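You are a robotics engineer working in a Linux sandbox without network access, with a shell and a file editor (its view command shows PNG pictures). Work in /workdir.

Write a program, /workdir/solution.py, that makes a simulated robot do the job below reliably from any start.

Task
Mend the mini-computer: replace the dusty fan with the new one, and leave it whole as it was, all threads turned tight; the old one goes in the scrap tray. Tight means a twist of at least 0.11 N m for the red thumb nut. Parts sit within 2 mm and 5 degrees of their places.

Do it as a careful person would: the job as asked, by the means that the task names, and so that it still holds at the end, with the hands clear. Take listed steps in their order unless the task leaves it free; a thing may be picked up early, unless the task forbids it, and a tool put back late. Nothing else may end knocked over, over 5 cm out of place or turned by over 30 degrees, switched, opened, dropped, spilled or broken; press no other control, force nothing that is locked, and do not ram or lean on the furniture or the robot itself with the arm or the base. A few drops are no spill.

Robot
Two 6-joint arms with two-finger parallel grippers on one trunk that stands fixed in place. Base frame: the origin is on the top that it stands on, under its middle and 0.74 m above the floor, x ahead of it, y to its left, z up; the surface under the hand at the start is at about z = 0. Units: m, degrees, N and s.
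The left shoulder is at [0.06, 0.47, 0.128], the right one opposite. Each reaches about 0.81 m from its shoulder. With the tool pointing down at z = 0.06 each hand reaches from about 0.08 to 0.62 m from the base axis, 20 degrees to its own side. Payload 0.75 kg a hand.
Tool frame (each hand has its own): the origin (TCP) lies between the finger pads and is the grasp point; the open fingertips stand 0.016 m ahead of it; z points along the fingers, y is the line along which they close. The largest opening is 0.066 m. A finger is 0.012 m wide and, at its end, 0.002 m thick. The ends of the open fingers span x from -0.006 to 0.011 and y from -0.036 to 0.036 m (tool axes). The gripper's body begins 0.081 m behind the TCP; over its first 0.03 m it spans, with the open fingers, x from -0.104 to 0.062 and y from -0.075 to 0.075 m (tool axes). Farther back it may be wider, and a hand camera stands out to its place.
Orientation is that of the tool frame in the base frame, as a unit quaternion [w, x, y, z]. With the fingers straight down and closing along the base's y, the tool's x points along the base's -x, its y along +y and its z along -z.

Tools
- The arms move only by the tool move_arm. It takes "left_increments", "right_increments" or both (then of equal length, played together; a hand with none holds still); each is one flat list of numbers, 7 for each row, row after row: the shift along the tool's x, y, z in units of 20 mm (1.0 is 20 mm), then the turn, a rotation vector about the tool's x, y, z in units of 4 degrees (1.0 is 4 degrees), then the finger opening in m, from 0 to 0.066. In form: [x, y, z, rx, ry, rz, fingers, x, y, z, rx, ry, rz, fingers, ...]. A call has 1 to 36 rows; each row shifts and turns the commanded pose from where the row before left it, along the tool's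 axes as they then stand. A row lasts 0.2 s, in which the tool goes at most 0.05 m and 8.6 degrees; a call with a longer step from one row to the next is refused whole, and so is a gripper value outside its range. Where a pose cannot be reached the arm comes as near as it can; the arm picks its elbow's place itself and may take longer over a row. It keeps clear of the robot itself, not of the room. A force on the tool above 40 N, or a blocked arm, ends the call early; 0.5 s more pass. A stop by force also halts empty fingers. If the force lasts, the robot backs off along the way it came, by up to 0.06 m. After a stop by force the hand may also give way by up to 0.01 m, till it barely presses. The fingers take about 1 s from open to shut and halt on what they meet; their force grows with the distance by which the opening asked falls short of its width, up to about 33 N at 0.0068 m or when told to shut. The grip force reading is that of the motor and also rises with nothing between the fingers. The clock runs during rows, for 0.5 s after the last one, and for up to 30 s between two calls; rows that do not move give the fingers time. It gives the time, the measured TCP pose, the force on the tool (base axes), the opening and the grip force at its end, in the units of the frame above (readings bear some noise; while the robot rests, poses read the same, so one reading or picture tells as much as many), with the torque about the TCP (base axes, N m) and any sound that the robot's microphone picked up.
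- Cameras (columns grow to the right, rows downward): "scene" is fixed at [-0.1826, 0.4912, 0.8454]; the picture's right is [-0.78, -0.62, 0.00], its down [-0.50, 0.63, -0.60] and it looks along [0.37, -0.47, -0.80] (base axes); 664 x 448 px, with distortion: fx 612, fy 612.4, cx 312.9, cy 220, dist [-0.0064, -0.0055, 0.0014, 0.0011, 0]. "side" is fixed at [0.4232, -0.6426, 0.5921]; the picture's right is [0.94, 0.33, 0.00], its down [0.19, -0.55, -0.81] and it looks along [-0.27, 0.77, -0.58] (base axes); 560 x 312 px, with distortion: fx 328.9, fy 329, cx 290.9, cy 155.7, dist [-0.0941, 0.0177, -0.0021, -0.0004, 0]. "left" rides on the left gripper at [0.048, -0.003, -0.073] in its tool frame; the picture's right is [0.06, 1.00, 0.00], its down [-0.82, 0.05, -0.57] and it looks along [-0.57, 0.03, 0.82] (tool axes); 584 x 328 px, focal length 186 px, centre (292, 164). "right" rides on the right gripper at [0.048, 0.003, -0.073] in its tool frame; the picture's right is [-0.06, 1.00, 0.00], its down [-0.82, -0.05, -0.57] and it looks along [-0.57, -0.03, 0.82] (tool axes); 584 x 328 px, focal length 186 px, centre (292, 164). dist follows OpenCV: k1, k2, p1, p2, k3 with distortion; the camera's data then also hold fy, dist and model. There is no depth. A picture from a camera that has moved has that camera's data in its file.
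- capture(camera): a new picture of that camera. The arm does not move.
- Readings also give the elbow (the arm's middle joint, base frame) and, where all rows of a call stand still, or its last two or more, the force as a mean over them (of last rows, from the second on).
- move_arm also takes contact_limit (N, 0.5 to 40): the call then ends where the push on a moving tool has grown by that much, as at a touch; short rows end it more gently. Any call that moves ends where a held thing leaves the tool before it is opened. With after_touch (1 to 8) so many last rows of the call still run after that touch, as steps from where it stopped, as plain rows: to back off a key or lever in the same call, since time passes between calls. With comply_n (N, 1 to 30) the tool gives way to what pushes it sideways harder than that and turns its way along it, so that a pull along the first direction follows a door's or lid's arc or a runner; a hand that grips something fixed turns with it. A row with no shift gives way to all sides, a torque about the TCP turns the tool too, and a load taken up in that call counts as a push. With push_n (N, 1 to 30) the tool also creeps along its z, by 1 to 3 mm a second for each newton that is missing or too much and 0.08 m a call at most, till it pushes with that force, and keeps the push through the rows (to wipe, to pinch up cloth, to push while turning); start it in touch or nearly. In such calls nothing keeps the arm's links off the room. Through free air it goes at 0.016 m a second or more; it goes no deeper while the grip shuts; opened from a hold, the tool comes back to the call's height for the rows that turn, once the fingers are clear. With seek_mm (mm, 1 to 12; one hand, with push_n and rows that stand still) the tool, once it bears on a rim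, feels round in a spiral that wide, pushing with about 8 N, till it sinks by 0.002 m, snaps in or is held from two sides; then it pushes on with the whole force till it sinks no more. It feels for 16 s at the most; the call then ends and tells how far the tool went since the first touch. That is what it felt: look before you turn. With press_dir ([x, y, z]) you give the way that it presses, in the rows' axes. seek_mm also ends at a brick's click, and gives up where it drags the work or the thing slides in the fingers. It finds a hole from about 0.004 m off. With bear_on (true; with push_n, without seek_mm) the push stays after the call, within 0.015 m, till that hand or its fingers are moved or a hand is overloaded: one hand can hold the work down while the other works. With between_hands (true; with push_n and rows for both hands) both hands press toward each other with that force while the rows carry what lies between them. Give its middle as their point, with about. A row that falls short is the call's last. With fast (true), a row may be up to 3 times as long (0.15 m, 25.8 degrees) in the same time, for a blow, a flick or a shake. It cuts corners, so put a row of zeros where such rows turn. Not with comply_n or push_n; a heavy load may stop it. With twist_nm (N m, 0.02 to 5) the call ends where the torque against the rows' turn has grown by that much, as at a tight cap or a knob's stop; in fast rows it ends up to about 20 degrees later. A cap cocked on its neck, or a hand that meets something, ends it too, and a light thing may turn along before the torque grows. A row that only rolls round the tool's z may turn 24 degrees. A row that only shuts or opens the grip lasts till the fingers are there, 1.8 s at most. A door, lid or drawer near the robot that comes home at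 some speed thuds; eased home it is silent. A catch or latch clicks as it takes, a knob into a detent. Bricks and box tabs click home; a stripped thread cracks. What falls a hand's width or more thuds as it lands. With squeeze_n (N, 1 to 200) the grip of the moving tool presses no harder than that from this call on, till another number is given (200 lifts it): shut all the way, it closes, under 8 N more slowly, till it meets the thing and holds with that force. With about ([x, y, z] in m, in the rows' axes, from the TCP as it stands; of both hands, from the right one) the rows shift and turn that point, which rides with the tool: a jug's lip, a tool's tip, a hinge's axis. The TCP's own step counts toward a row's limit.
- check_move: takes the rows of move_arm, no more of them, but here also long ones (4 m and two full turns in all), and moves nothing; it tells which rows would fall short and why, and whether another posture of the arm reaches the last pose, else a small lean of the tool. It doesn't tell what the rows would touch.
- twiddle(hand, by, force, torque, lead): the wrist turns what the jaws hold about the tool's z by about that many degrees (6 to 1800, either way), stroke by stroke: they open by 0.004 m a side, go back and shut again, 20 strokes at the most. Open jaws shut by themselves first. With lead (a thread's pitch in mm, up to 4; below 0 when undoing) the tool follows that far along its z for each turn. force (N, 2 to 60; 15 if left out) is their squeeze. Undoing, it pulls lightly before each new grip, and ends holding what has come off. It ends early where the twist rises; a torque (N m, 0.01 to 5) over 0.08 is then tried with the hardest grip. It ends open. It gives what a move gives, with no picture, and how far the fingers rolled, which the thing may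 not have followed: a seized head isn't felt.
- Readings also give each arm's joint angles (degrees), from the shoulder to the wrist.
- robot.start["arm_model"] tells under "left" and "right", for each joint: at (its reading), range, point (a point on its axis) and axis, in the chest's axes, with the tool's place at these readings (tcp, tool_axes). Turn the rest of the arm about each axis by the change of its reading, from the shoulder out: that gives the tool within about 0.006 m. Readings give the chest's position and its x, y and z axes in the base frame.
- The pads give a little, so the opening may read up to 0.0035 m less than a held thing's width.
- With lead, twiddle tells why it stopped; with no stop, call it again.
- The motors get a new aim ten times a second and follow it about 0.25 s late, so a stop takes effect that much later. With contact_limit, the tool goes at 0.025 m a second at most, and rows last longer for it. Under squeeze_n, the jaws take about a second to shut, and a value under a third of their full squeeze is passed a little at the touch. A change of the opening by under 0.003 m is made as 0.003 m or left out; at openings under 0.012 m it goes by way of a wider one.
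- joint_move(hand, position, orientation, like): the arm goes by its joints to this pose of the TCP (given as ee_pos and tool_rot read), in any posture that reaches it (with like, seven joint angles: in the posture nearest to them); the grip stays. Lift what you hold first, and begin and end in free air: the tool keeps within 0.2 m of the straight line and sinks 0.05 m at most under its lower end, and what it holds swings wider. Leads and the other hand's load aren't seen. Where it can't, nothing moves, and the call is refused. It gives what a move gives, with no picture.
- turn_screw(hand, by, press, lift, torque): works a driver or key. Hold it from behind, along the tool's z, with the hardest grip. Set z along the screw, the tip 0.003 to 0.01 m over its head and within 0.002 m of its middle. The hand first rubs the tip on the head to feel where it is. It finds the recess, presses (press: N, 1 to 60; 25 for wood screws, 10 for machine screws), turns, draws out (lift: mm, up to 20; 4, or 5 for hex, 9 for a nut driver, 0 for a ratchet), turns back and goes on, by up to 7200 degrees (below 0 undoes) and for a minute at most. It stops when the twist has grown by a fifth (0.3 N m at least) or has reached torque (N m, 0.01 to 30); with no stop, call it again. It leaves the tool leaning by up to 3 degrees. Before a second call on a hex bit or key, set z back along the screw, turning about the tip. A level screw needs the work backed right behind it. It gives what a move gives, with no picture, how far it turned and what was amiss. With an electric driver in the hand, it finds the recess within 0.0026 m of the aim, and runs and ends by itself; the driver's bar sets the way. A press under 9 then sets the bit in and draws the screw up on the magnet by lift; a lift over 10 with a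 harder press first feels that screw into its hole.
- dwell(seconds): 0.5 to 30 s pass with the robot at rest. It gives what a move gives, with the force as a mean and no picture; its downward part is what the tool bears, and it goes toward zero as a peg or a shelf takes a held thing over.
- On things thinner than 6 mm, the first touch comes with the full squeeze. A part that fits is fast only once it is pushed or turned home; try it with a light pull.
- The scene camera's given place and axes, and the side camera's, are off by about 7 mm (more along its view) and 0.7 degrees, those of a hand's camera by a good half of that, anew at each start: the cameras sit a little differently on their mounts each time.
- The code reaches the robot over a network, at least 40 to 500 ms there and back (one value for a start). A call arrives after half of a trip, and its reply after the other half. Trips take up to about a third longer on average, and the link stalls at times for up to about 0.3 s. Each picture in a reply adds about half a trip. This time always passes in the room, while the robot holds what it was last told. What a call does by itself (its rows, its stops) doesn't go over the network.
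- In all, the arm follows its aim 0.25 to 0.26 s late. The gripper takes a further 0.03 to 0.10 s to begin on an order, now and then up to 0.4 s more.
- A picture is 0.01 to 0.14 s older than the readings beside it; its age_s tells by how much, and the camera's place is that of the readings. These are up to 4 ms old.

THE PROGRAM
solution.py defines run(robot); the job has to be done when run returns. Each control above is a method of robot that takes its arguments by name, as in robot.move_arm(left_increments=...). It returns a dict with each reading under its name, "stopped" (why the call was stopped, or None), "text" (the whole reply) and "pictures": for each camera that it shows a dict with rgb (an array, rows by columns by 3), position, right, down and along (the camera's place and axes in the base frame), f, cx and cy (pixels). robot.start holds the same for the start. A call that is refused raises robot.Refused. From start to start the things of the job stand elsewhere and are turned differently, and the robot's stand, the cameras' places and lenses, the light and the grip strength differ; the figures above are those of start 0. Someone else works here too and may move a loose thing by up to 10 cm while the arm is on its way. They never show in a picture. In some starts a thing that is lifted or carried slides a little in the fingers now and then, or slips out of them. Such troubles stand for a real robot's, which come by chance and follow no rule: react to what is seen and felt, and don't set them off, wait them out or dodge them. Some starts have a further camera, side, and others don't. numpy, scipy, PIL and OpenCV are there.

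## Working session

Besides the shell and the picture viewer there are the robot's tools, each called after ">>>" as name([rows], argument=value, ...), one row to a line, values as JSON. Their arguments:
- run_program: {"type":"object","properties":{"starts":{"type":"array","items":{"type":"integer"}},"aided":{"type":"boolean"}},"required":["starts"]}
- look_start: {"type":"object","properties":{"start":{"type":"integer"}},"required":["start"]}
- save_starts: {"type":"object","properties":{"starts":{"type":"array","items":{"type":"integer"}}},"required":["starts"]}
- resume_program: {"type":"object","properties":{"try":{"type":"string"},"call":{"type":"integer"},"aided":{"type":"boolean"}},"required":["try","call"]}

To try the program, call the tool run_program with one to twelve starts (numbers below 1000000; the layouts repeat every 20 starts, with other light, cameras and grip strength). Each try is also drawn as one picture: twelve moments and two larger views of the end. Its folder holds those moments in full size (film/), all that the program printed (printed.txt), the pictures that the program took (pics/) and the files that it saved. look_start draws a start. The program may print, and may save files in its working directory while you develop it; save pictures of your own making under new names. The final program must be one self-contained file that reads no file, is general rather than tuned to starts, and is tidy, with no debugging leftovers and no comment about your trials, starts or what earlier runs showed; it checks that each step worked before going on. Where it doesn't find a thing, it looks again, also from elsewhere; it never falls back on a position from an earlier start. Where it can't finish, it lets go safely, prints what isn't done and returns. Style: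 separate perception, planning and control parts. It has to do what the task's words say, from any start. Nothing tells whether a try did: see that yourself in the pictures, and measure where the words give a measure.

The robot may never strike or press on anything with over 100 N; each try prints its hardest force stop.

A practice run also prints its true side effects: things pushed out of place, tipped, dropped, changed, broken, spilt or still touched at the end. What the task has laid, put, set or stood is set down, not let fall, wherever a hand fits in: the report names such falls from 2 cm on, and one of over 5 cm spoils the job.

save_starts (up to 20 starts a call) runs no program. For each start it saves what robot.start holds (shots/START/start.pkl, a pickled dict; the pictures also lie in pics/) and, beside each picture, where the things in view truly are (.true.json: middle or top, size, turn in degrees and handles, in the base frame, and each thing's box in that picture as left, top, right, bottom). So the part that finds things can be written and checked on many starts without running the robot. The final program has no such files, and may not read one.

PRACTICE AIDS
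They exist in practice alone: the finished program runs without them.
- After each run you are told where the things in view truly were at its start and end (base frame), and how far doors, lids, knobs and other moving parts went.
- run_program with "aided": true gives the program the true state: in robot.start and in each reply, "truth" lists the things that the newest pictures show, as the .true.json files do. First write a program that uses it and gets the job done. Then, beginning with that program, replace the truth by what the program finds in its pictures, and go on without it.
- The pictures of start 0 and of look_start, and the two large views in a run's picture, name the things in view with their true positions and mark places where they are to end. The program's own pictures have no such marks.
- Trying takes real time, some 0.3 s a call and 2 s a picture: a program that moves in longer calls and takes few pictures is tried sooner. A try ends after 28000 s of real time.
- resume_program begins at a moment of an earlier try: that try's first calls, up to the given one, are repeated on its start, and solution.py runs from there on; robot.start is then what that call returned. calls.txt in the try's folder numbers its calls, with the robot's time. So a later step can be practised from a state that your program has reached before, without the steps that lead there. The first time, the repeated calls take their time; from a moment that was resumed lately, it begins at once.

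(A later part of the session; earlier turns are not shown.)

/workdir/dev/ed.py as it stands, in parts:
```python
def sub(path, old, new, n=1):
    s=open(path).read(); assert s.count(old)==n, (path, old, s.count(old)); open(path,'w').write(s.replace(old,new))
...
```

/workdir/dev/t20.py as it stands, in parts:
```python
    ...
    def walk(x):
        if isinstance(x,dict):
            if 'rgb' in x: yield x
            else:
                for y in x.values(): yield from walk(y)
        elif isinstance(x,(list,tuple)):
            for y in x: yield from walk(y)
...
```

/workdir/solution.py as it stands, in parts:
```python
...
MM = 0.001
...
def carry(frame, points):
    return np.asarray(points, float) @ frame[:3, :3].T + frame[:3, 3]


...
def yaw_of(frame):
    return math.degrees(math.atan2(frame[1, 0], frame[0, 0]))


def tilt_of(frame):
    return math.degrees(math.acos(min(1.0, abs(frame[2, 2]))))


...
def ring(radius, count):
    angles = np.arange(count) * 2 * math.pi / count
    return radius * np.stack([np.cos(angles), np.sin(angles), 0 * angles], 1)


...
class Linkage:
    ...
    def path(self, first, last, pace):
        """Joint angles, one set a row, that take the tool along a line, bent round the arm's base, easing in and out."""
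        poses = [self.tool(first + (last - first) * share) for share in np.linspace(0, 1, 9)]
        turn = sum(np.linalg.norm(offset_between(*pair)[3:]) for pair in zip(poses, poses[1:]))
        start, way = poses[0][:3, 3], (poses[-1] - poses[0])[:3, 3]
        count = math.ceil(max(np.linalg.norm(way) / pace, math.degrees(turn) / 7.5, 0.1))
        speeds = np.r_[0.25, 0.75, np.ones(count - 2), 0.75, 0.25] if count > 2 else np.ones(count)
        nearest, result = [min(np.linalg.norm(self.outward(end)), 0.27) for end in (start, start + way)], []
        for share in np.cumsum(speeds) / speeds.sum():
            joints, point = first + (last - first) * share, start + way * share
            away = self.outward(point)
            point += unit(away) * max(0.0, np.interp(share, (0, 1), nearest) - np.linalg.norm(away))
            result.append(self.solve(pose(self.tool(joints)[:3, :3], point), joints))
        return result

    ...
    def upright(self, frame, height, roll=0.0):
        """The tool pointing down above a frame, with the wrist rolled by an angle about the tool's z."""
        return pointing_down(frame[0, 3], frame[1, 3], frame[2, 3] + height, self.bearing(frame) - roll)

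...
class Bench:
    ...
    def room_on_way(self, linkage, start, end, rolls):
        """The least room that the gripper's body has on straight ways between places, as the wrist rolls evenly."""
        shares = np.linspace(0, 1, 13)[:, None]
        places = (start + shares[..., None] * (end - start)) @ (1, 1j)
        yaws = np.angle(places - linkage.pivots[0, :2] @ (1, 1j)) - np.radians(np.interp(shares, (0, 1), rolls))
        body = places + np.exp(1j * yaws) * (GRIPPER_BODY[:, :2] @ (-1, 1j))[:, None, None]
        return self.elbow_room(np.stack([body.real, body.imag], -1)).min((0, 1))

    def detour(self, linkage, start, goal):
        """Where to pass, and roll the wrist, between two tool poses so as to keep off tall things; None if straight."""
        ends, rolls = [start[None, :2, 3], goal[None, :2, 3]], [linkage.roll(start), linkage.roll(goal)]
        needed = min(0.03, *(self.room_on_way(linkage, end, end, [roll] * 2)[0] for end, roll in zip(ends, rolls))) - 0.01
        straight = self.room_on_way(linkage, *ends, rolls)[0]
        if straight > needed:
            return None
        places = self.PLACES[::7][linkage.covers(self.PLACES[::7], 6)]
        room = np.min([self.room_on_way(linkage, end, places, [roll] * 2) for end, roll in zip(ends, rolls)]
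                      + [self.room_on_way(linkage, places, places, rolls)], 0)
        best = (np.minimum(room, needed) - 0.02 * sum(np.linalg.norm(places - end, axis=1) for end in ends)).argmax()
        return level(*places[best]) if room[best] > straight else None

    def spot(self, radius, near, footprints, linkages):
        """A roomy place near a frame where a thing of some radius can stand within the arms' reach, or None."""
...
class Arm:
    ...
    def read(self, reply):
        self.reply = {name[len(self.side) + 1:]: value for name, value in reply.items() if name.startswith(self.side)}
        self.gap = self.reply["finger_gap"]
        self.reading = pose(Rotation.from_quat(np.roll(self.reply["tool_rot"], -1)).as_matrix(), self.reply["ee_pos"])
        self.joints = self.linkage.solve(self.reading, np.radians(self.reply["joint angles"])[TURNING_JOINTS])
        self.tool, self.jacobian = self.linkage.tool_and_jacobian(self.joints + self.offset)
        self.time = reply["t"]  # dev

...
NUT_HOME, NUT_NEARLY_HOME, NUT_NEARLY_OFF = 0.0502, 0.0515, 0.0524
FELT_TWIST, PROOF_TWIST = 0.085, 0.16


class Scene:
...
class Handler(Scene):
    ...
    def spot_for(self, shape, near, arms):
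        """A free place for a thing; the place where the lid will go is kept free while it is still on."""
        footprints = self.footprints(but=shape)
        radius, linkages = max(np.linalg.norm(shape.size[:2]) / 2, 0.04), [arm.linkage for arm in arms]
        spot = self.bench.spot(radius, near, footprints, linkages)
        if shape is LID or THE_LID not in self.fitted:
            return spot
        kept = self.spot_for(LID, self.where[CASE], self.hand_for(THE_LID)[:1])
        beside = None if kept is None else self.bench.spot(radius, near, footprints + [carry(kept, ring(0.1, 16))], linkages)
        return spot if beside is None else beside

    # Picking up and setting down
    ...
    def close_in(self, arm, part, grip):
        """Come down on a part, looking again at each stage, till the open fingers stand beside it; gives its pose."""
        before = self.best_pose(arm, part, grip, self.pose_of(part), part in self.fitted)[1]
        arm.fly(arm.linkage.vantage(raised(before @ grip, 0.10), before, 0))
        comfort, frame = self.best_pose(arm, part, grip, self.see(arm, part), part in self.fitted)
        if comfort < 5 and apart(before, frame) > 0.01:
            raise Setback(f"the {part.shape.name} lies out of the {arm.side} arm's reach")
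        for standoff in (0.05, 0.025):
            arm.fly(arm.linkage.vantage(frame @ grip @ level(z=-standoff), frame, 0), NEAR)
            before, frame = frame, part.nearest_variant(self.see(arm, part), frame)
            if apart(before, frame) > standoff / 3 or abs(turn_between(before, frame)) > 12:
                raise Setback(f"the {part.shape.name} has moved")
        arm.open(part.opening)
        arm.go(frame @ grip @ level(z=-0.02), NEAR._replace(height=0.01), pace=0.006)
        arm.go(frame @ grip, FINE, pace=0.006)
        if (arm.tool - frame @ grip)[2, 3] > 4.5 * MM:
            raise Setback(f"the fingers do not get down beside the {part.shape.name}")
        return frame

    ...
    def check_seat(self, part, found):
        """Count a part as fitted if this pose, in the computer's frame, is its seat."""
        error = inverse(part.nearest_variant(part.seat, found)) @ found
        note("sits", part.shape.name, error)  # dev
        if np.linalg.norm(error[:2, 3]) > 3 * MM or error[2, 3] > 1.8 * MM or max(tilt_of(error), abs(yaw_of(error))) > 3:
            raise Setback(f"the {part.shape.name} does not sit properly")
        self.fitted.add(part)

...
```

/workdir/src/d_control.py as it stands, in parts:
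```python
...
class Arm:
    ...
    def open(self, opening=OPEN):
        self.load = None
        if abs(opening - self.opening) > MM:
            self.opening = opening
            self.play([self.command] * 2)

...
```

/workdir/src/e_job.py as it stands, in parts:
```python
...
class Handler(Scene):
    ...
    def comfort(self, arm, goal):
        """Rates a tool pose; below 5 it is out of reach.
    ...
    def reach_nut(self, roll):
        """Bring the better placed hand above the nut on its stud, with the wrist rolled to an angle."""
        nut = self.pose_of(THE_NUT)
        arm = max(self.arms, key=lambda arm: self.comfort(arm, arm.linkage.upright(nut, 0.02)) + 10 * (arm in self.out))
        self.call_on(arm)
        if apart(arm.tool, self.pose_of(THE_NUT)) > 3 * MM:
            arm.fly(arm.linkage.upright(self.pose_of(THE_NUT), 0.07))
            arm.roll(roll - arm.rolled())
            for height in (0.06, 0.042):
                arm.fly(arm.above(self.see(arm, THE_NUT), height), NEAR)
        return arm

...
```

```bash
cd /workdir && python3 dev/mock.py 21 | sed -n '1,200p' | grep -n -A22 'fit_new_fan' | cut -c1-170 | head -50
```

```text
78:99 === fit_new_fan
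79-100 hand for new fan [-90.     5.98] [31.595 19.406]
80-101 go 1 [148.561 245.458 102.   ] err [ 0. -0.  0.  0.  0. -0.] fz [-0.8] 
81-102 go 1 [324.001 417.187 200.   ] err [ 0. -0.  0.  0.  0. -0.] fz [-0.8] 
82-103 go 1 [235.876  49.381 149.909] err [ 0.  0.  0. -0.  0. -0.] fz [0.2] 
83-104 see computer <238 54 0 y-21 t0> from <236 49 150 y-109 t2>
84-105 go 1 [222.668  60.201 103.   ] err [ 0.  0.  0. -0.  0. -0.] fz [0.2] 
85-106 see computer <238 54 0 y-21 t0> from <223 60 103 y-21 t0>
86-107 go 1 [222.668  60.201  68.   ] err [ 0.  0.  0. -0.  0. -0.] fz [0.2] 
87-108 see computer <238 54 0 y-21 t0> from <223 60 68 y-21 t0>
88-109 go 1 [222.668  60.201  58.   ] err [ 0.     0.    -0.    -0.004  0.001  0.   ] fz [0.2] 
89-110 see computer <238 54 0 y-21 t0> from <223 60 58 y-21 t0>
90-111 go 1 [222.599  59.974 102.   ] err [ 0.  0.  0. -0.  0. -0.] fz [0.2] 
91-112 detour <405 -160 0 y0 t0>
92-113 go 1 [ 405.    -160.     127.586] err [ 0.  0.  0. -0.  0.  0.] fz [0.2] 
93-115 go 1 [ 405.819 -156.298  127.586] err [0. 0. 0. 0. 0. 0.] fz [0.2] 
94-116 see new fan <392 -156 8 y130 t12> from <406 -156 128 y-141 t12>
95-117 go 1 [ 398.332 -143.077   76.55 ] err [ 0.  0.  0. -0. -0.  0.] fz [0.2] 
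96-118 see new fan <392 -156 8 y130 t12> from <398 -143 77 y-141 t12>
97-119 go 1 [ 396.159 -147.649   52.068] err [ 0.  0.  0. -0. -0.  0.] fz [0.2] 
98-120 see new fan <392 -156 8 y130 t12> from <396 -148 52 y-141 t12>
99-121 go 1 [ 393.985 -152.222   27.586] err [ 0.  0.  0. -0.  0.  0.] fz [0.2] 
100-122 shut <394 -152 28 y-141 t12> ease 50.0
```

```bash
cd /workdir && cat dev/hooks.py | head -80; cat dev/build.py; python3 - <<'E'
import json,glob,numpy as np
for s in range(20):
    T={}
    for f in glob.glob('/workdir/shots/%d/pics/*.true.json'%s):
        d=json.load(open(f))
        items=d if isinstance(d,list) else d.get('things',d)
        for it in items: T[it['name']]=it
    if s==0: print({k:{a:b for a,b in v.items() if a!='box'} for k,v in T.items()})
E
```

```text
import pickle, traceback, time as _time
np.set_printoptions(precision=2, suppress=True, linewidth=220)
_OUT = open('out.txt', 'w'); _VIEWS = []; _STATE = dict(calls=0, t=0.0, truth=[])
def _show(a):
    if isinstance(a, np.ndarray) and a.shape == (4, 4):
        R = a @ np.diag([-1.0, 1, -1, 1]) if a[2, 2] < 0 else a
        tilt = np.degrees(np.cross(Z, R[:3, 2]))[:2]
        return '<%.1f %.1f %.1f y%.1f t%.1f,%.1f>' % (*a[:3, 3] / MM, yaw_of(R), *tilt)
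    if isinstance(a, np.ndarray) and a.shape == (6,) and abs(a).max() < 0.5 and _STATE.get('err'):
        return str(np.r_[a[:3] / MM, np.degrees(a[3:])])
    if isinstance(a, (float, np.floating)): return '%.2f' % a
    return str(a)
def note(*a, lead=None, truth=None):
    _STATE['err'] = any(isinstance(x, str) and x == 'err' for x in a)
    s = ' '.join(_show(x) for x in a)
    if lead is not None: s = lead.side[0] + ' ' + s + ' cj %s' % np.degrees(lead.command - lead.joints)
    if truth is not None: s += ' v%d' % (len(_VIEWS) - 1)
    print('%d %.0f %s' % (_STATE['calls'], _STATE['t'], s), file=_OUT, flush=True)
def brief(r): return ' | '.join(l for l in r['text'].split('\n') if not l.startswith(('left_', 'right_', 'chest', 'truth')))[:400]
def keep(arm, view):
    _VIEWS.append(dict(picture=_STATE['picture'], camera=view.camera, tool=arm.tool.copy(), gap=arm.gap, mount=arm.mount, side=arm.side, call=_STATE['calls'],
                       joints=arm.joints.copy(), offset=arm.offset.copy(), load=arm.load and (arm.load.part.shape.name, arm.load.frame), truth=_STATE['truth']))
class Counting:
    def __init__(s, robot): s._robot = robot; s.start = robot.start; s.Refused = robot.Refused
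    def __getattr__(s, name):
        def call(**kw):
            _STATE['calls'] += 1
            r = getattr(s._robot, name)(**kw)
            if 't' in r: _STATE['t'] = r['t']
            _STATE['text'] = ' | '.join(l for l in brief(r).split(' | ') if not l.startswith(('t:', 'left joints allow', 'right joints allow', 'stops so far', 'hardest press')))
            if _STATE['text'] and name == 'move_arm' and not r['stopped']: note('TEXT', _STATE['text'][:200])
            if name == 'capture': _STATE['picture'] = r['pictures'][kw['camera']]; _STATE['truth'] = r.get('truth', [])
            return r
        return call
_NAMED = lambda: {k: v for k, v in globals().items() if isinstance(v, (Shape, Part))}
class _P(pickle.Pickler):
    def persistent_id(s, o):
        if isinstance(o, Counting): return 'robot'
        if isinstance(o, (Shape, Part)): return next(k for k, v in _NAMED().items() if v is o)
        if isinstance(o, type) and o.__name__ in globals() and globals()[o.__name__] is o and o.__module__ == __name__: return o.__name__
class _U(pickle.Unpickler):
    def persistent_load(s, k): return _STATE['robot'] if k == 'robot' else globals()[k]
def checkpoint(job, name):
    note('=== ' + name)
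    try:
        with open('ck_%s.pkl' % name, 'wb') as f: _P(f).dump((job, _STATE['calls']))
    except Exception as e: note('checkpoint failed', e)
def restore(robot, run, name):
    with open('/workdir/runs/%s/ck_%s.pkl' % (run, name), 'rb') as f: job, _STATE['calls'] = _U(f).load()
    robot.start.setdefault('pictures', {}).update(scene=None, side=None)
    return job
_run = run
def run(robot):
    robot = _STATE['robot'] = Counting(robot); t0 = _time.time()
    try: (experiment if 'experiment' in globals() else _run)(robot)
    except Exception: note(traceback.format_exc()); print(traceback.format_exc()[-300:])
    finally:
        note('end; real', _time.time() - t0); pickle.dump(_VIEWS, open('views.pkl', 'wb'))
"""build.py final | dev [experiment.py]"""
import sys,glob,re
src=''.join(open(f).read().rstrip('\n')+'\n\n\n' for f in sorted(glob.glob('/workdir/src/*.py'))).rstrip('\n')+'\n'
if sys.argv[1]=='final': src=''.join(l for l in src.splitlines(True) if not l.rstrip().endswith('# dev'))
else: src+=open('/workdir/dev/hooks.py').read()+''.join(open(f).read() for f in sys.argv[2:])
compile(src,'solution.py','exec'); open('/workdir/solution.py','w').write(src); print(len(src.splitlines()),'lines')
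{'mini-computer': {'name': 'mini-computer', 'centre': [0.189, 0.007, 0.029], 'size': [0.13, 0.116, 0.058], 'yaw': -31.0, 'tilt': 0, 'foot_top_z': [0.0, 0.058]}, 'new fan': {'name': 'new fan', 'centre': [0.368, -0.213, 0.014], 'size': [0.05, 0.05, 0.012], 'yaw': -68.0, 'tilt': 18, 'foot_top_z': [0.0, 0.029]}, 'finned lid': {'name': 'finned lid', 'centre': [0.189, 0.007, 0.046], 'size': [0.13, 0.116, 0.037], 'yaw': -31.0, 'tilt': 0, 'foot_top_z': [0.027, 0.064]}, 'red thumb nut': {'name': 'red thumb nut', 'centre': [0.223, -0.014, 0.058], 'size': [0.02, 0.02, 0.016], 'yaw': -31.0, 'tilt': 0, 'foot_top_z': [0.05, 0.066]}, 'scrap': {'name': 'scrap', 'top': [0.265, 0.32, 0.004], 'size': [0.134, 0.114], 'yaw': -103.0}, 'scrap tray': {'name': 'scrap tray', 'centre': [0.265, 0.32, 0.014], 'size': [0.14, 0.12, 0.028], 'yaw': -103.0, 'tilt': 0, 'foot_top_z': [0.0, 0.028]}, 'mini-computer leaflet': {'name': 'mini-computer leaflet', 'centre': [0.52, 0.062, 0.133], 'size': [0.42, 0.193, 0.265], 'yaw': -89.0, 'tilt': 0, 'foot_top_z': [0.0, 0.265]}, 'new parts tray': {'name': 'new parts tray', 'centre': [0.292, -0.18, 0.008], 'size': [0.12, 0.12, 0.016], 'yaw': -76.0, 'tilt': 0, 'foot_top_z': [0.0, 0.016]}}
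```

```bash
cd /workdir && python3 dev/mock.py 41 | cut -c1-170 | head -40
```

```text
0 === survey
1 go 1 [323.98  417.205 200.   ] err [ 0. -0.  0.  0.  0. -0.] fz [0.4] 
2 go 1 [ 323.952 -417.211  200.   ] err [ 0.  0.  0. -0.  0.  0.] fz [0.9] 
3 hand for lid [21.192 10.4   15.806  7.381] [21.192 10.4   15.806  7.381]
4 === lay_new_fan_ready
5 hand for new fan [-90.     27.618] [27.441 18.771]
6 === take_nut_off
7 detour <325 115 0 y0 t0>
8 go 1 [325. 115. 150.] err [ 0. -0.  0.  0.  0.  0.] fz [0.4] 
10 go 1 [338.852  10.62  150.   ] err [ 0. -0.  0.  0.  0.  0.] fz [0.4] 
11 see computer <342 -13 0 y4 t0> from <339 11 150 y121 t0>
12 go 1 [375.074  -0.717 124.   ] err [ 0. -0.  0.  0.  0.  0.] fz [0.4] 
14 see computer <342 -13 0 y4 t0> from <375 -1 124 y-36 t0>
15 SETBACK the left arm cannot reach there
16 === setback7
17 go 1 [372.064   3.78  140.   ] err [-0.     0.001 -0.    -0.005 -0.003  0.   ] fz [0.4] 
18 go 1 [323.98  417.205 200.   ] err [ 0. -0.  0.  0.  0. -0.] fz [0.4] 
19 go 1 [341.513 -13.048 150.   ] err [ 0.  0.  0. -0.  0. -0.] fz [0.9] 
20 see computer <342 -13 0 y4 t0> from <342 -13 150 y-122 t0>
21 go 1 [381.411 -10.183 124.   ] err [ 0.  0.  0. -0.  0. -0.] fz [0.9] 
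23 see computer <342 -13 0 y4 t0> from <381 -10 124 y75 t0>
24 go 1 [381.411 -10.183 114.   ] err [-0.    -0.    -0.     0.004 -0.003  0.   ] fz [0.9] 
25 see computer <342 -13 0 y4 t0> from <382 -10 114 y75 t0>
26 go 1 [381.411 -10.183  96.   ] err [ 0.  0.  0. -0.  0. -0.] fz [0.9] 
28 see computer <342 -13 0 y4 t0> from <381 -10 96 y75 t0>
29 go 1 [381.411 -10.183  75.5  ] err [ 0.  0.  0. -0.  0. -0.] fz [0.9] 
30 shut <381 -10 75 y75 t0> ease 22.80303086612578
33 see computer <342 -13 0 y4 t0> from <381 -10 75 y75 t0>
34 shut <381 -10 75 y75 t0> ease 22.80303086612586
37 see computer <342 -13 0 y4 t0> from <381 -10 75 y75 t0>
38 shut <381 -10 75 y75 t0> ease 22.80303086612586
40 go 1 [381.4   -10.198  87.499] err [-0.    -0.     0.     0.001 -0.001 -0.   ] fz [0.9] 
41 see computer <342 -13 0 y4 t0> from <381 -10 87 y35 t0>
42 lifted <40 0 66 y-0 t0>
43 go 1 [381.416 -10.175 107.498] err [ 0.  0.  0. -0.  0. -0.] fz [0.9] 
44 hand for lid [ 7.392 21.769  6.006 17.331] [ 7.392 21.769  6.006 17.331]
45 spot for thumb nut <195 65 0 y0 t0>
46 go 1 [194.985  64.989 104.506] err [ 0.  0.  0. -0.  0. -0.] fz [0.9] 
47 go 1 [194.985  64.989  66.499] err [ 0.  0.  0. -0.  0. -0.] fz [0.9] 
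48 go 1 [194.985  64.989  31.499] err [ 0.  0.  0. -0.  0. -0.] fz [0.9] 
```

```bash
cd /workdir && python3 - <<'E'
import json,glob,numpy as np
for s in range(20):
    T={}
    for f in glob.glob('/workdir/shots/%d/pics/*.true.json'%s):
        d=json.load(open(f))
        items=d if isinstance(d,list) else d.get('things',d)
        for it in items: T[it['name']]=it
    g=lambda n:np.array(T[n]['centre'][:2]) if n in T else np.full(2,np.nan)
    L=T['mini-computer leaflet']; a=np.radians(L['yaw']); R=np.array([[np.cos(a),np.sin(a)],[-np.sin(a),np.cos(a)]])
    def dl(p): q=abs(R@(p-g('mini-computer leaflet')))-np.array([.21,.0965]); return np.linalg.norm(q.clip(0))
    print(s,'case',g('mini-computer'),'r %.3f nut r %.3f'%(np.linalg.norm(g('mini-computer')),np.linalg.norm(g('red thumb nut'))),'to leaflet: nut %.3f fan %.3f scrap %.3f'%(dl(g('red thumb nut')),dl(g('new fan')),dl(g('scrap tray'))),'tilt',T.get('new fan',{}).get('tilt'))
E
```

```text
0 case [0.189 0.007] r 0.189 nut r 0.223 to leaflet: nut 0.202 fan 0.087 scrap 0.163 tilt 18
1 case [ 0.196 -0.032] r 0.199 nut r 0.202 to leaflet: nut 0.224 fan 0.175 scrap 0.149 tilt 14
2 case [0.171 0.123] r 0.211 nut r 0.238 to leaflet: nut 0.208 fan 0.223 scrap 0.178 tilt 18
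3 case [0.133 0.079] r 0.155 nut r 0.137 to leaflet: nut 0.197 fan 0.066 scrap 0.148 tilt 7
4 case [0.157 0.041] r 0.162 nut r 0.168 to leaflet: nut 0.203 fan 0.211 scrap 0.094 tilt 19
5 case [ 0.19  -0.066] r 0.201 nut r 0.236 to leaflet: nut 0.262 fan 0.195 scrap 0.087 tilt 5
6 case [ 0.156 -0.037] r 0.160 nut r 0.191 to leaflet: nut 0.270 fan 0.163 scrap 0.166 tilt 0Traceback (most recent call last):
  File "<stdin>", line 9, in <module>
KeyError: 'mini-computer leaflet'
```

```bash
cd /workdir && python3 - <<'E'
import json,glob,numpy as np
for s in range(7,20):
    T={}
    for f in glob.glob('/workdir/shots/%d/pics/*.true.json'%s):
        d=json.load(open(f))
        items=d if isinstance(d,list) else d.get('things',d)
        for it in items: T[it['name']]=it
    g=lambda n:np.array(T[n]['centre'][:2]) if n in T else np.full(2,np.nan)
    L=T.get('mini-computer leaflet',{'yaw':0}); a=np.radians(L['yaw']); R=np.array([[np.cos(a),np.sin(a)],[-np.sin(a),np.cos(a)]])
    def dl(p): q=abs(R@(p-g('mini-computer leaflet')))-np.array([.21,.0965]); return np.linalg.norm(q.clip(0))
    print(s,'case',g('mini-computer'),'r %.3f nut r %.3f'%(np.linalg.norm(g('mini-computer')),np.linalg.norm(g('red thumb nut'))),'to leaflet: nut %.3f fan %.3f scrap %.3f'%(dl(g('red thumb nut')),dl(g('new fan')),dl(g('scrap tray'))),'tilt',T.get('new fan',{}).get('tilt'))
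E
```

```text
7 case [0.203 0.014] r 0.203 nut r 0.227 to leaflet: nut nan fan nan scrap nan tilt 12
8 case [ 0.338 -0.018] r 0.338 nut r 0.337 to leaflet: nut 0.131 fan 0.122 scrap 0.165 tilt 7
9 case [0.366 0.042] r 0.368 nut r 0.355 to leaflet: nut 0.107 fan 0.106 scrap 0.167 tilt 8
10 case [0.197 0.087] r 0.215 nut r 0.203 to leaflet: nut 0.182 fan 0.114 scrap 0.175 tilt 14
11 case [0.341 0.072] r 0.349 nut r 0.351 to leaflet: nut 0.126 fan 0.134 scrap 0.164 tilt 12
12 case [ 0.212 -0.065] r 0.222 nut r 0.220 to leaflet: nut 0.280 fan 0.163 scrap 0.176 tilt 8
13 case [0.226 0.022] r 0.227 nut r 0.231 to leaflet: nut 0.096 fan 0.192 scrap 0.150 tilt 7
14 case [0.213 0.081] r 0.228 nut r 0.188 to leaflet: nut 0.242 fan 0.122 scrap 0.131 tilt 13
15 case [ 0.25  -0.038] r 0.253 nut r 0.264 to leaflet: nut 0.101 fan 0.172 scrap 0.113 tilt 5
16 case [0.176 0.037] r 0.180 nut r 0.140 to leaflet: nut 0.277 fan 0.162 scrap 0.152 tilt 19
17 case [0.189 0.041] r 0.193 nut r 0.158 to leaflet: nut 0.272 fan 0.073 scrap 0.175 tilt 0
18 case [0.155 0.007] r 0.155 nut r 0.165 to leaflet: nut 0.259 fan 0.159 scrap 0.181 tilt 0
19 case [ 0.241 -0.045] r 0.245 nut r 0.268 to leaflet: nut 0.179 fan 0.067 scrap 0.207 tilt 13
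```

```bash
cd /workdir && cat dev/ed.py; python3 - <<'E'
exec(open('/workdir/dev/ed.py').read())
sub(E,'''        arm = max(self.arms, key=lambda arm: self.comfort(arm, arm.linkage.upright(nut, 0.02)) + 10 * (arm in self.out))
''','''        comforts = {arm: self.comfort(arm, arm.linkage.upright(nut, 0.02)) for arm in self.arms}
        arm = max(self.arms, key=lambda arm: comforts[arm] + 10 * (arm in self.out and comforts[arm] >= IN_REACH))
''')
E
python3 dev/build.py final; awk 'length>120{print FILENAME": "FNR": "length}' solution.py; python3 -m pyflakes solution.py; python3 -m pycodestyle --max-line-length=120 solution.py | head; grep -n ">= 5\|< 5\|below 5" src/e_job.py
```

```text
def sub(path, old, new, n=1):
    s=open(path).read(); assert s.count(old)==n, (path, old, s.count(old)); open(path,'w').write(s.replace(old,new))
def between(path, first, last, new):
    s=open(path).read(); assert s.count(first)==1,(first,s.count(first)); i=s.index(first); j=s.index(last,i) if last else len(s); open(path,'w').write(s[:i]+new+s[j:])
A,B,C,D,E=['/workdir/src/%s.py'%n for n in ('a_geometry','b_perception','c_planning','d_control','e_job')]
1576 lines
solution.py: 595: 121
solution.py: 739: 122
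solution.py: 1224: 125
solution.py: 1374: 122
125:        """Rates a tool pose; below 5 it is out of reach.
135:        return ease if ease < 5 else max(rating, 6 + rating / 500)
152:            if both.max() >= 5:
154:                return options[np.where(both >= 5, both + liking, 0).argmax()]
190:        if comfort < 5 and apart(before, frame) > 0.01:
python3.13: No module named pyflakes
python3.13: No module named pycodestyle
```

```bash
cd /workdir && python3 - <<'E'
exec(open('/workdir/dev/ed.py').read())
sub(E,'''FELT_TWIST, PROOF_TWIST = 0.085, 0.16
''','''FELT_TWIST, PROOF_TWIST = 0.085, 0.16
IN_REACH = 5
''')
sub(E,'Rates a tool pose; below 5 it is out of reach.','Rates a tool pose; from IN_REACH up, the arm can work there.')
sub(E,'return ease if ease < 5 else max(rating, 6 + rating / 500)','return ease if ease < IN_REACH else max(rating, IN_REACH + 1 + rating / 500)')
sub(E,'if both.max() >= 5:','if both.max() >= IN_REACH:')
sub(E,'np.where(both >= 5, both + liking, 0)','np.where(both >= IN_REACH, both + liking, 0)')
sub(E,'if comfort < 5 and','if comfort < IN_REACH and')
sub(C,'''"""Joint angles, one set a row, that take the tool along a line, bent round the arm's base, easing in and out."""''','''"""Joint angles, one set a row, that ease the tool along a line which bends round the arm's base."""''')
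sub(C,'''        needed = min(0.03, *(self.room_on_way(linkage, end, end, [roll] * 2)[0] for end, roll in zip(ends, rolls))) - 0.01
''','''        at_ends = [self.room_on_way(linkage, end, end, [roll] * 2)[0] for end, roll in zip(ends, rolls)]
        needed = min(0.03, *at_ends) - 0.01
''')
sub(E,'''        beside = None if kept is None else self.bench.spot(radius, near, footprints + [carry(kept, ring(0.1, 16))], linkages)
        return spot if beside is None else beside
''','''        if kept is None:
            return spot
        beside = self.bench.spot(radius, near, footprints + [carry(kept, ring(0.1, 16))], linkages)
        return spot if beside is None else beside
''')
sub(E,'''        if np.linalg.norm(error[:2, 3]) > 3 * MM or error[2, 3] > 1.8 * MM or max(tilt_of(error), abs(yaw_of(error))) > 3:
''','''        askew = max(tilt_of(error), abs(yaw_of(error)))
        if np.linalg.norm(error[:2, 3]) > 3 * MM or error[2, 3] > 1.8 * MM or askew > 3:
''')
E
python3 dev/build.py final; awk 'length>120{print FILENAME": "FNR": "length}' solution.py
python3 - <<'E'
import ast,re,collections
src=open('/workdir/solution.py').read(); t=ast.parse(src)
names=collections.Counter(re.findall(r'[A-Za-z_]\w*',src))
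defs=[n.name for n in ast.walk(t) if isinstance(n,(ast.FunctionDef,ast.ClassDef))]+[x.id for n in t.body if isinstance(n,ast.Assign) for tt in n.targets for x in ast.walk(tt) if isinstance(x,ast.Name)]
print('unused defs',[d for d in defs if names[d]==1])
for f in ast.walk(t):
    if isinstance(f,ast.FunctionDef):
        st={x.id for x in ast.walk(f) if isinstance(x,ast.Name) and isinstance(x.ctx,ast.Store)}|{a.arg for a in f.args.args}
        ld={x.id for x in ast.walk(f) if isinstance(x,ast.Name) and isinstance(x.ctx,ast.Load)}
        if st-ld-{'_','self'}: print(f.name,st-ld-{'_','self'})
at=collections.Counter((x.attr,type(x.ctx).__name__) for x in ast.walk(t) if isinstance(x,ast.Attribute))
print('attrs only stored',[a for (a,c) in at if c=='Store' and (a,'Load') not in at])
import builtins
allst={x.id for x in ast.walk(t) if isinstance(x,ast.Name) and isinstance(x.ctx,ast.Store)}|set(defs)|{a.arg for x in ast.walk(t) if isinstance(x,ast.arguments) for a in x.args+([x.kwarg] if x.kwarg else [])}|set(dir(builtins))
print('undefined',{x.id for x in ast.walk(t) if isinstance(x,ast.Name) and isinstance(x.ctx,ast.Load)}-allst)
E
```

```text
1581 lines
unused defs ['run']
colour_candidates {'merit'}
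attrs only stored []
undefined {'contextlib', 'copy', 'Rotation', 'cv2', 'functools', 'itertools', 'np', 'math', 'namedtuple', 'setback'}
```

>>> run_program(starts=[60,61,62,63,64,65,66,67,68,69,70,71])

```text
start 60: the program ran to its end; ended at 689 s after 422 calls; force stops 0; side effects: none; picture: runs/030_start60/film.png
truly, at the start (base frame, m): mini-computer middle [0.189, 0.007, 0.029], turned -31.0 degrees; new fan middle [0.368, -0.213, 0.014], turned -68.0 degrees; finned lid middle [0.189, 0.007, 0.046], turned -31.0 degrees; red thumb nut middle [0.223, -0.014, 0.058], turned -31.0 degrees; scrap top [0.265, 0.32, 0.004], turned -103.0 degrees; new parts tray middle [0.292, -0.18, 0.008], turned -76.0 degrees; mini-computer leaflet middle [0.52, 0.062, 0.133], turned -89.0 degrees; scrap tray middle [0.265, 0.32, 0.014], turned -103.0 degrees
truly, at the end (base frame, m): mini-computer middle [0.192, 0.004, 0.029], turned -32.0 degrees; finned lid middle [0.193, 0.004, 0.046], turned -32.0 degrees; red thumb nut middle [0.226, -0.017, 0.058], turned 66.0 degrees; dusty fan middle [0.26, 0.322, 0.01], turned -13.0 degrees; scrap top [0.265, 0.32, 0.004], turned -103.0 degrees; scrap tray middle [0.265, 0.32, 0.014], turned -103.0 degrees; new parts tray middle [0.292, -0.18, 0.008], turned -76.0 degrees; mini-computer leaflet middle [0.527, 0.068, 0.133], turned -87.0 degrees
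Done: the new fan is in, the lid is on, the thumb nut is tight and the dusty fan is in the scrap tray.

start 61: the program ran to its end; ended at 836 s after 446 calls; force stops 0; side effects: none; picture: runs/030_start61/film.png
truly, at the start (base frame, m): mini-computer middle [0.196, -0.032, 0.029], turned -100.0 degrees; new fan middle [0.25, -0.27, 0.012], turned 98.0 degrees; finned lid middle [0.196, -0.032, 0.046], turned -100.0 degrees; red thumb nut middle [0.189, -0.072, 0.058], turned -100.0 degrees; scrap top [0.32, 0.33, 0.004], turned -77.0 degrees; new parts tray middle [0.255, -0.195, 0.008], turned -90.0 degrees; mini-computer leaflet middle [0.511, 0.006, 0.133], turned -91.0 degrees; scrap tray middle [0.32, 0.33, 0.014], turned -77.0 degrees
truly, at the end (base frame, m): mini-computer middle [0.195, -0.029, 0.029], turned -100.0 degrees; new fan middle [0.197, -0.013, 0.029], turned 80.0 degrees; finned lid middle [0.195, -0.029, 0.046], turned -100.0 degrees; red thumb nut middle [0.188, -0.068, 0.058], turned 42.0 degrees; dusty fan middle [0.314, 0.332, 0.01], turned 13.0 degrees; scrap top [0.32, 0.33, 0.004], turned -77.0 degrees; scrap tray middle [0.32, 0.33, 0.014], turned -77.0 degrees; new parts tray middle [0.255, -0.195, 0.008], turned -90.0 degrees; mended phone middle [0.218, -0.75, 0.008], turned -84.0 degrees
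Done: the new fan is in, the lid is on, the thumb nut is tight and the dusty fan is in the scrap tray.

start 62: the program ran to its end; ended at 1120 s after 639 calls; force stops 0; side effects: none; picture: runs/030_start62/film.png
truly, at the start (base frame, m): mini-computer middle [0.171, 0.123, 0.029], turned -15.0 degrees; new fan middle [0.285, -0.268, 0.013], turned -44.0 degrees; finned lid middle [0.171, 0.123, 0.046], turned -15.0 degrees; red thumb nut middle [0.21, 0.113, 0.058], turned -15.0 degrees; scrap top [0.251, 0.344, 0.004], turned -116.0 degrees; mini-computer leaflet middle [0.514, 0.124, 0.133], turned -93.0 degrees; scrap tray middle [0.251, 0.344, 0.014], turned -116.0 degrees; new parts tray middle [0.36, -0.211, 0.008], turned -97.0 degrees
truly, at the end (base frame, m): mini-computer middle [0.167, 0.133, 0.029], turned -11.0 degrees; new fan middle [0.151, 0.136, 0.029], turned 79.0 degrees; finned lid middle [0.166, 0.133, 0.046], turned -11.0 degrees; red thumb nut middle [0.206, 0.125, 0.058], turned -162.0 degrees; dusty fan middle [0.246, 0.347, 0.01], turned -25.0 degrees; scrap top [0.251, 0.344, 0.004], turned -116.0 degrees; scrap tray middle [0.251, 0.344, 0.014], turned -116.0 degrees; new parts tray middle [0.36, -0.211, 0.008], turned -97.0 degrees; mini-computer leaflet middle [0.514, 0.124, 0.133], turned -93.0 degrees; mended phone middle [0.218, -0.75, 0.008], turned -84.0 degrees
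put_lid_on: the lid has moved
put_lid_on: the lid does not go down to its seat
Done: the new fan is in, the lid is on, the thumb nut is tight and the dusty fan is in the scrap tray.

start 63: the program ran to its end; ended at 791 s after 452 calls; force stops 0; side effects: none; picture: runs/030_start63/film.png
truly, at the start (base frame, m): mini-computer middle [0.133, 0.079, 0.029], turned -93.0 degrees; new fan middle [0.29, -0.259, 0.015], turned 89.0 degrees; finned lid middle [0.133, 0.079, 0.046], turned -93.0 degrees; red thumb nut middle [0.131, 0.039, 0.058], turned -93.0 degrees; scrap top [0.198, 0.283, 0.004], turned -90.0 degrees; mini-computer leaflet middle [0.425, 0.005, 0.133], turned -90.0 degrees; new parts tray middle [0.244, -0.23, 0.008], turned -96.0 degrees; scrap tray middle [0.198, 0.283, 0.014], turned -90.0 degrees
truly, at the end (base frame, m): mini-computer middle [0.132, 0.087, 0.029], turned -94.0 degrees; new fan middle [0.133, 0.102, 0.029], turned 86.0 degrees; finned lid middle [0.132, 0.087, 0.046], turned -94.0 degrees; red thumb nut middle [0.129, 0.047, 0.058], turned 66.0 degrees; dusty fan middle [0.194, 0.288, 0.01], turned 0.0 degrees; scrap top [0.198, 0.283, 0.004], turned -90.0 degrees; scrap tray middle [0.198, 0.283, 0.014], turned -90.0 degrees; new parts tray middle [0.244, -0.23, 0.008], turned -96.0 degrees; mini-computer leaflet middle [0.425, 0.005, 0.133], turned -90.0 degrees; mended phone middle [0.118, -0.75, 0.008], turned -84.0 degrees
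Done: the new fan is in, the lid is on, the thumb nut is tight and the dusty fan is in the scrap tray.

start 64: the program ran to its end; ended at 376 s after 233 calls; force stops 0; side effects: none; picture: runs/030_start64/film.png
truly, at the start (base frame, m): mini-computer middle [0.157, 0.041, 0.029], turned -74.0 degrees; new fan middle [0.195, -0.263, 0.014], turned 38.0 degrees; finned lid middle [0.157, 0.041, 0.046], turned -74.0 degrees; red thumb nut middle [0.168, 0.003, 0.058], turned -74.0 degrees; scrap top [0.268, 0.29, 0.004], turned -92.0 degrees; mini-computer leaflet middle [0.465, 0.049, 0.133], turned -86.0 degrees; new parts tray middle [0.244, -0.184, 0.008], turned -77.0 degrees; scrap tray middle [0.268, 0.29, 0.014], turned -92.0 degrees
truly, at the end (base frame, m): mini-computer middle [0.157, 0.041, 0.029], turned -74.0 degrees; new fan middle [-0.142, -0.047, 0.006], turned 99.0 degrees; finned lid middle [0.028, -0.217, 0.019], turned -78.0 degrees; red thumb nut middle [0.211, -0.08, 0.008], turned -97.0 degrees; dusty fan middle [0.264, 0.292, 0.01], turned 178.0 degrees; scrap top [0.268, 0.29, 0.004], turned -92.0 degrees; scrap tray middle [0.268, 0.29, 0.014], turned -92.0 degrees; new parts tray middle [0.244, -0.184, 0.008], turned -77.0 degrees; mini-computer leaflet middle [0.465, 0.049, 0.133], turned -86.0 degrees
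fit_new_fan: the new fan lies out of the right arm's reach
fit_new_fan: the right arm stopped short: out of reach
fit_new_fan: the right arm stopped short: out of reach
fit_new_fan: the right arm stopped short: out of reach
fit_new_fan: the right arm stopped short: out of reach
fit_new_fan: the right arm stopped short: out of reach
fit_new_fan: the right arm stopped short: out of reach
fit_new_fan: the right arm stopped short: out of reach
Not done: fit new fan, put lid on, put nut on, tighten nut, withdraw

start 65: the program ran to its end; ended at 626 s after 409 calls; force stops 0; side effects: none; picture: runs/030_start65/film.png
truly, at the start (base frame, m): mini-computer middle [0.19, -0.066, 0.029], turned -50.0 degrees; new fan middle [0.365, -0.25, 0.014], turned 122.0 degrees; finned lid middle [0.19, -0.066, 0.046], turned -50.0 degrees; red thumb nut middle [0.216, -0.096, 0.058], turned -50.0 degrees; scrap top [0.374, 0.223, 0.004], turned -96.0 degrees; scrap tray middle [0.374, 0.223, 0.014], turned -96.0 degrees; new parts tray middle [0.399, -0.236, 0.008], turned -66.0 degrees; mini-computer leaflet middle [0.563, 0.124, 0.133], turned -87.0 degrees
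truly, at the end (base frame, m): mini-computer middle [0.191, -0.064, 0.029], turned -49.0 degrees; new fan middle [0.181, -0.052, 0.029], turned -140.0 degrees; finned lid middle [0.191, -0.064, 0.046], turned -50.0 degrees; red thumb nut middle [0.217, -0.094, 0.058], turned 102.0 degrees; dusty fan middle [0.372, 0.224, 0.01], turned 174.0 degrees; scrap top [0.374, 0.223, 0.004], turned -96.0 degrees; new parts tray middle [0.399, -0.236, 0.008], turned -66.0 degrees; scrap tray middle [0.374, 0.223, 0.014], turned -96.0 degrees; mini-computer leaflet middle [0.563, 0.124, 0.133], turned -87.0 degrees; mended phone middle [0.268, -0.8, 0.008], turned -84.0 degrees
Done: the new fan is in, the lid is on, the thumb nut is tight and the dusty fan is in the scrap tray.

start 66: the program ran to its end; ended at 640 s after 413 calls; force stops 0; side effects: none; picture: runs/030_start66/film.png
truly, at the start (base frame, m): mini-computer middle [0.156, -0.037, 0.029], turned -55.0 degrees; new fan middle [0.305, -0.32, 0.016], turned 66.0 degrees; finned lid middle [0.156, -0.037, 0.046], turned -55.0 degrees; red thumb nut middle [0.178, -0.07, 0.058], turned -55.0 degrees; scrap top [0.352, 0.31, 0.004], turned -96.0 degrees; new parts tray middle [0.354, -0.268, 0.008], turned -88.0 degrees; mini-computer leaflet middle [0.544, -0.036, 0.133], turned -89.0 degrees; scrap tray middle [0.352, 0.31, 0.014], turned -96.0 degrees
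truly, at the end (base frame, m): mini-computer middle [0.156, -0.036, 0.029], turned -55.0 degrees; new fan middle [0.147, -0.023, 0.029], turned -55.0 degrees; finned lid middle [0.156, -0.036, 0.046], turned -55.0 degrees; red thumb nut middle [0.179, -0.069, 0.058], turned 105.0 degrees; dusty fan middle [0.348, 0.31, 0.01], turned -6.0 degrees; scrap top [0.352, 0.31, 0.004], turned -96.0 degrees; scrap tray middle [0.352, 0.31, 0.014], turned -96.0 degrees; new parts tray middle [0.354, -0.268, 0.008], turned -88.0 degrees; mended phone middle [0.268, -0.8, 0.008], turned -84.0 degrees
take_lid_off: the right arm stopped short: stopped in row 9 (right hand): the held thing left the tool; the commanded pose is now the measured one
Done: the new fan is in, the lid is on, the thumb nut is tight and the dusty fan is in the scrap tray.

start 67: the program ran to its end; ended at 872 s after 540 calls; force stops 0; side effects: none; picture: runs/030_start67/film.png
truly, at the start (base frame, m): mini-computer middle [0.203, 0.014, 0.029], turned 61.0 degrees; new fan middle [0.093, 0.287, 0.013], turned 104.0 degrees; finned lid middle [0.203, 0.014, 0.046], turned 61.0 degrees; red thumb nut middle [0.223, 0.049, 0.058], turned 61.0 degrees; scrap top [0.04, -0.24, 0.004], turned 116.0 degrees; scrap tray middle [0.04, -0.24, 0.014], turned 116.0 degrees; new parts tray middle [0.017, 0.291, 0.008], turned 78.0 degrees
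truly, at the end (base frame, m): mini-computer middle [0.202, 0.015, 0.029], turned 63.0 degrees; new fan middle [0.195, 0.001, 0.029], turned -26.0 degrees; finned lid middle [0.203, 0.014, 0.046], turned 63.0 degrees; red thumb nut middle [0.22, 0.051, 0.058], turned -170.0 degrees; dusty fan middle [0.02, -0.256, 0.01], turned -153.0 degrees; scrap top [0.038, -0.241, 0.004], turned 116.0 degrees; new parts tray middle [0.017, 0.291, 0.008], turned 78.0 degrees; scrap tray middle [0.038, -0.241, 0.014], turned 116.0 degrees; travel adaptor middle [0.282, 0.8, 0.011], turned 82.0 degrees
scrap_old_fan: the scrap tray is not where it was
scrap_old_fan: the scrap tray is not where it was
scrap_old_fan: the scrap tray is not where it was
Done: the new fan is in, the lid is on, the thumb nut is tight and the dusty fan is in the scrap tray.

start 68: the program ran to its end; ended at 737 s after 422 calls; force stops 0; side effects: none; picture: runs/030_start68/film.png
truly, at the start (base frame, m): mini-computer middle [0.338, -0.018, 0.029], turned -98.0 degrees; new fan middle [0.37, -0.308, 0.019], turned 130.0 degrees; finned lid middle [0.338, -0.018, 0.046], turned -98.0 degrees; red thumb nut middle [0.332, -0.058, 0.058], turned -98.0 degrees; scrap top [0.337, 0.298, 0.004], turned -96.0 degrees; new parts tray middle [0.339, -0.27, 0.008], turned -102.0 degrees; scrap tray middle [0.337, 0.298, 0.014], turned -96.0 degrees; mini-computer leaflet middle [0.559, -0.021, 0.133], turned -89.0 degrees
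truly, at the end (base frame, m): mini-computer middle [0.338, -0.016, 0.029], turned -99.0 degrees; new fan middle [0.341, 0.0, 0.029], turned -99.0 degrees; finned lid middle [0.338, -0.016, 0.046], turned -99.0 degrees; red thumb nut middle [0.332, -0.055, 0.058], turned 19.0 degrees; dusty fan middle [0.346, 0.299, 0.01], turned -5.0 degrees; scrap top [0.337, 0.298, 0.004], turned -96.0 degrees; scrap tray middle [0.337, 0.298, 0.014], turned -96.0 degrees; new parts tray middle [0.339, -0.27, 0.008], turned -102.0 degrees; mended phone middle [0.268, -0.8, 0.008], turned -84.0 degrees
Done: the new fan is in, the lid is on, the thumb nut is tight and the dusty fan is in the scrap tray.

start 69: the program ran to its end; ended at 818 s after 522 calls; force stops 0; side effects: none; picture: runs/030_start69/film.png
truly, at the start (base frame, m): mini-computer middle [0.366, 0.042, 0.029], turned -107.0 degrees; new fan middle [0.38, -0.293, 0.019], turned 75.0 degrees; finned lid middle [0.366, 0.042, 0.046], turned -107.0 degrees; red thumb nut middle [0.355, 0.004, 0.058], turned -107.0 degrees; scrap top [0.309, 0.262, 0.004], turned -88.0 degrees; scrap tray middle [0.309, 0.262, 0.014], turned -88.0 degrees; new parts tray middle [0.335, -0.282, 0.008], turned -65.0 degrees; mini-computer leaflet middle [0.558, -0.016, 0.133], turned -90.0 degrees
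truly, at the end (base frame, m): mini-computer middle [0.362, 0.04, 0.029], turned -111.0 degrees; new fan middle [0.368, 0.055, 0.029], turned 69.0 degrees; finned lid middle [0.363, 0.04, 0.046], turned -111.0 degrees; red thumb nut middle [0.348, 0.002, 0.058], turned 64.0 degrees; dusty fan middle [0.306, 0.265, 0.01], turned 1.0 degrees; scrap top [0.309, 0.262, 0.004], turned -88.0 degrees; new parts tray middle [0.335, -0.282, 0.008], turned -65.0 degrees; scrap tray middle [0.309, 0.262, 0.014], turned -88.0 degrees; mended phone middle [0.268, -0.8, 0.008], turned -84.0 degrees
Done: the new fan is in, the lid is on, the thumb nut is tight and the dusty fan is in the scrap tray.

start 70: the program ran to its end; ended at 804 s after 506 calls; force stops 0; side effects: none; picture: runs/030_start70/film.png
truly, at the start (base frame, m): mini-computer middle [0.197, 0.087, 0.029], turned -89.0 degrees; new fan middle [0.252, -0.2, 0.012], turned 79.0 degrees; finned lid middle [0.197, 0.087, 0.046], turned -89.0 degrees; red thumb nut middle [0.197, 0.047, 0.058], turned -89.0 degrees; scrap top [0.236, 0.279, 0.004], turned -67.0 degrees; mini-computer leaflet middle [0.472, -0.025, 0.133], turned -93.0 degrees; scrap tray middle [0.236, 0.279, 0.014], turned -67.0 degrees; new parts tray middle [0.266, -0.283, 0.008], turned -101.0 degrees
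truly, at the end (base frame, m): mini-computer middle [0.192, 0.085, 0.029], turned -90.0 degrees; new fan middle [0.193, 0.101, 0.029], turned 89.0 degrees; finned lid middle [0.192, 0.085, 0.046], turned -90.0 degrees; red thumb nut middle [0.192, 0.045, 0.058], turned 163.0 degrees; dusty fan middle [0.224, 0.277, 0.01], turned 23.0 degrees; scrap top [0.236, 0.279, 0.004], turned -67.0 degrees; new parts tray middle [0.266, -0.283, 0.008], turned -101.0 degrees; scrap tray middle [0.236, 0.279, 0.014], turned -67.0 degrees; mini-computer leaflet middle [0.472, -0.025, 0.133], turned -93.0 degrees
take_nut_off: the thumb nut is still on its thread
Done: the new fan is in, the lid is on, the thumb nut is tight and the dusty fan is in the scrap tray.

start 71: the program ran to its end; ended at 898 s after 504 calls; force stops 0; side effects: none; picture: runs/030_start71/film.png
truly, at the start (base frame, m): mini-computer middle [0.341, 0.072, 0.029], turned -78.0 degrees; new fan middle [0.357, -0.305, 0.019], turned 80.0 degrees; finned lid middle [0.341, 0.072, 0.046], turned -78.0 degrees; red thumb nut middle [0.349, 0.033, 0.058], turned -78.0 degrees; scrap top [0.34, 0.277, 0.004], turned -85.0 degrees; mini-computer leaflet middle [0.569, -0.016, 0.133], turned -93.0 degrees; scrap tray middle [0.34, 0.277, 0.014], turned -85.0 degrees; new parts tray middle [0.373, -0.275, 0.008], turned -88.0 degrees
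truly, at the end (base frame, m): mini-computer middle [0.338, 0.072, 0.029], turned -80.0 degrees; new fan middle [0.335, 0.088, 0.029], turned 10.0 degrees; finned lid middle [0.338, 0.073, 0.046], turned -80.0 degrees; red thumb nut middle [0.345, 0.033, 0.058], turned 35.0 degrees; dusty fan middle [0.337, 0.279, 0.01], turned 6.0 degrees; scrap top [0.34, 0.276, 0.004], turned -85.0 degrees; scrap tray middle [0.34, 0.276, 0.014], turned -85.0 degrees; new parts tray middle [0.373, -0.275, 0.008], turned -88.0 degrees; mended phone middle [0.268, -0.8, 0.008], turned -84.0 degrees
fit_new_fan: the new fan has moved
fit_new_fan: the computer has moved
Done: the new fan is in, the lid is on, the thumb nut is tight and the dusty fan is in the scrap tray.
```

```bash
cd /workdir && cp solution.py final_030.py && cp -r src src_030 && ls runs/030_start64 runs/030_start64/pics | head -80 | tr '\n' ' '; echo; sed -n 1,5p runs/030_start64/calls.txt | cut -c1-250; tail -75 runs/030_start64/calls.txt | cut -c1-140
```

```text
runs/030_start64: calls.txt film film.png pics printed.txt solution.py  runs/030_start64/pics: 000_left.json 000_left.png 000_right.json 000_right.png 000_scene.json 000_scene.png 000_side.json 000_side.png 006_scene.json 006_scene.png 007_side.json 007_side.png 010_right.json 010_right.png 015_right.json 015_right.png 017_right.json 017_right.png 022_right.json 022_right.png 030_right.json 030_right.png 038_right.json 038_right.png 046_right.json 046_right.png 057_right.json 057_right.png 065_right.json 065_right.png 073_right.json 073_right.png 082_right.json 082_right.png 088_right.json 088_right.png 091_right.json 091_right.png 094_right.json 094_right.png 105_right.json 105_right.png 112_right.json 112_right.png 118_right.json 118_right.png 120_right.json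 120_right.png 130_right.json 130_right.png 136_right.json 136_right.png 146_right.json 146_right.png 156_left.json 156_left.png 159_left.json 159_left.png 161_left.json 161_left.png 163_left.json 163_left.png 170_left.json 170_left.png 172_left.json 172_left.png 175_left.json 175_left.png 177_left.json 177_left.png 187_left.json 
1 0.8 s joint_move
2 1.6 s joint_move
3 4.4 s move_arm
4 8.1 s move_arm
5 8.2 s capture
159 275.7 s move_arm
160 275.8 s capture
161 278.2 s move_arm
162 278.3 s capture
163 279.9 s move_arm
164 279.9 s capture
165 281.3 s move_arm
166 283.8 s move_arm
167 285.2 s move_arm
168 288.6 s move_arm
169 289.9 s move_arm
170 290.0 s capture
171 291.0 s move_arm
172 292.4 s move_arm
173 296.9 s move_arm
174 297.0 s capture
175 301.3 s move_arm
176 303.5 s move_arm
177 303.6 s capture
178 305.9 s move_arm
179 306.0 s capture
180 307.8 s move_arm
181 310.2 s move_arm
182 311.6 s move_arm
183 312.4 s move_arm
184 314.5 s move_arm
185 317.1 s move_arm
186 319.5 s move_arm
187 319.6 s capture
188 324.2 s move_arm
189 325.0 s move_arm
190 327.4 s move_arm
191 329.8 s move_arm
192 329.9 s capture
193 332.6 s move_arm
194 333.8 s move_arm
195 335.0 s move_arm
196 336.2 s move_arm
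197 337.4 s move_arm
198 338.5 s move_arm
199 339.3 s move_arm
200 340.5 s move_arm
201 343.3 s move_arm
202 345.5 s move_arm
203 345.6 s capture
204 348.2 s move_arm
205 349.8 s move_arm
206 351.2 s move_arm
207 352.6 s move_arm
208 353.5 s joint_move
209 354.2 s move_arm
210 355.2 s move_arm
211 356.4 s move_arm
212 357.3 s joint_move
213 358.1 s move_arm
214 359.3 s move_arm
215 360.1 s joint_move
216 360.9 s move_arm
217 361.9 s move_arm
218 362.7 s joint_move
219 363.5 s move_arm
220 364.5 s move_arm
221 365.3 s joint_move
222 366.1 s move_arm
223 367.1 s move_arm
224 367.9 s joint_move
225 368.7 s move_arm
226 369.7 s move_arm
227 370.6 s joint_move
228 371.4 s move_arm
229 372.4 s move_arm
230 373.2 s joint_move
231 374.1 s move_arm
232 375.1 s move_arm
233 375.9 s joint_move
```

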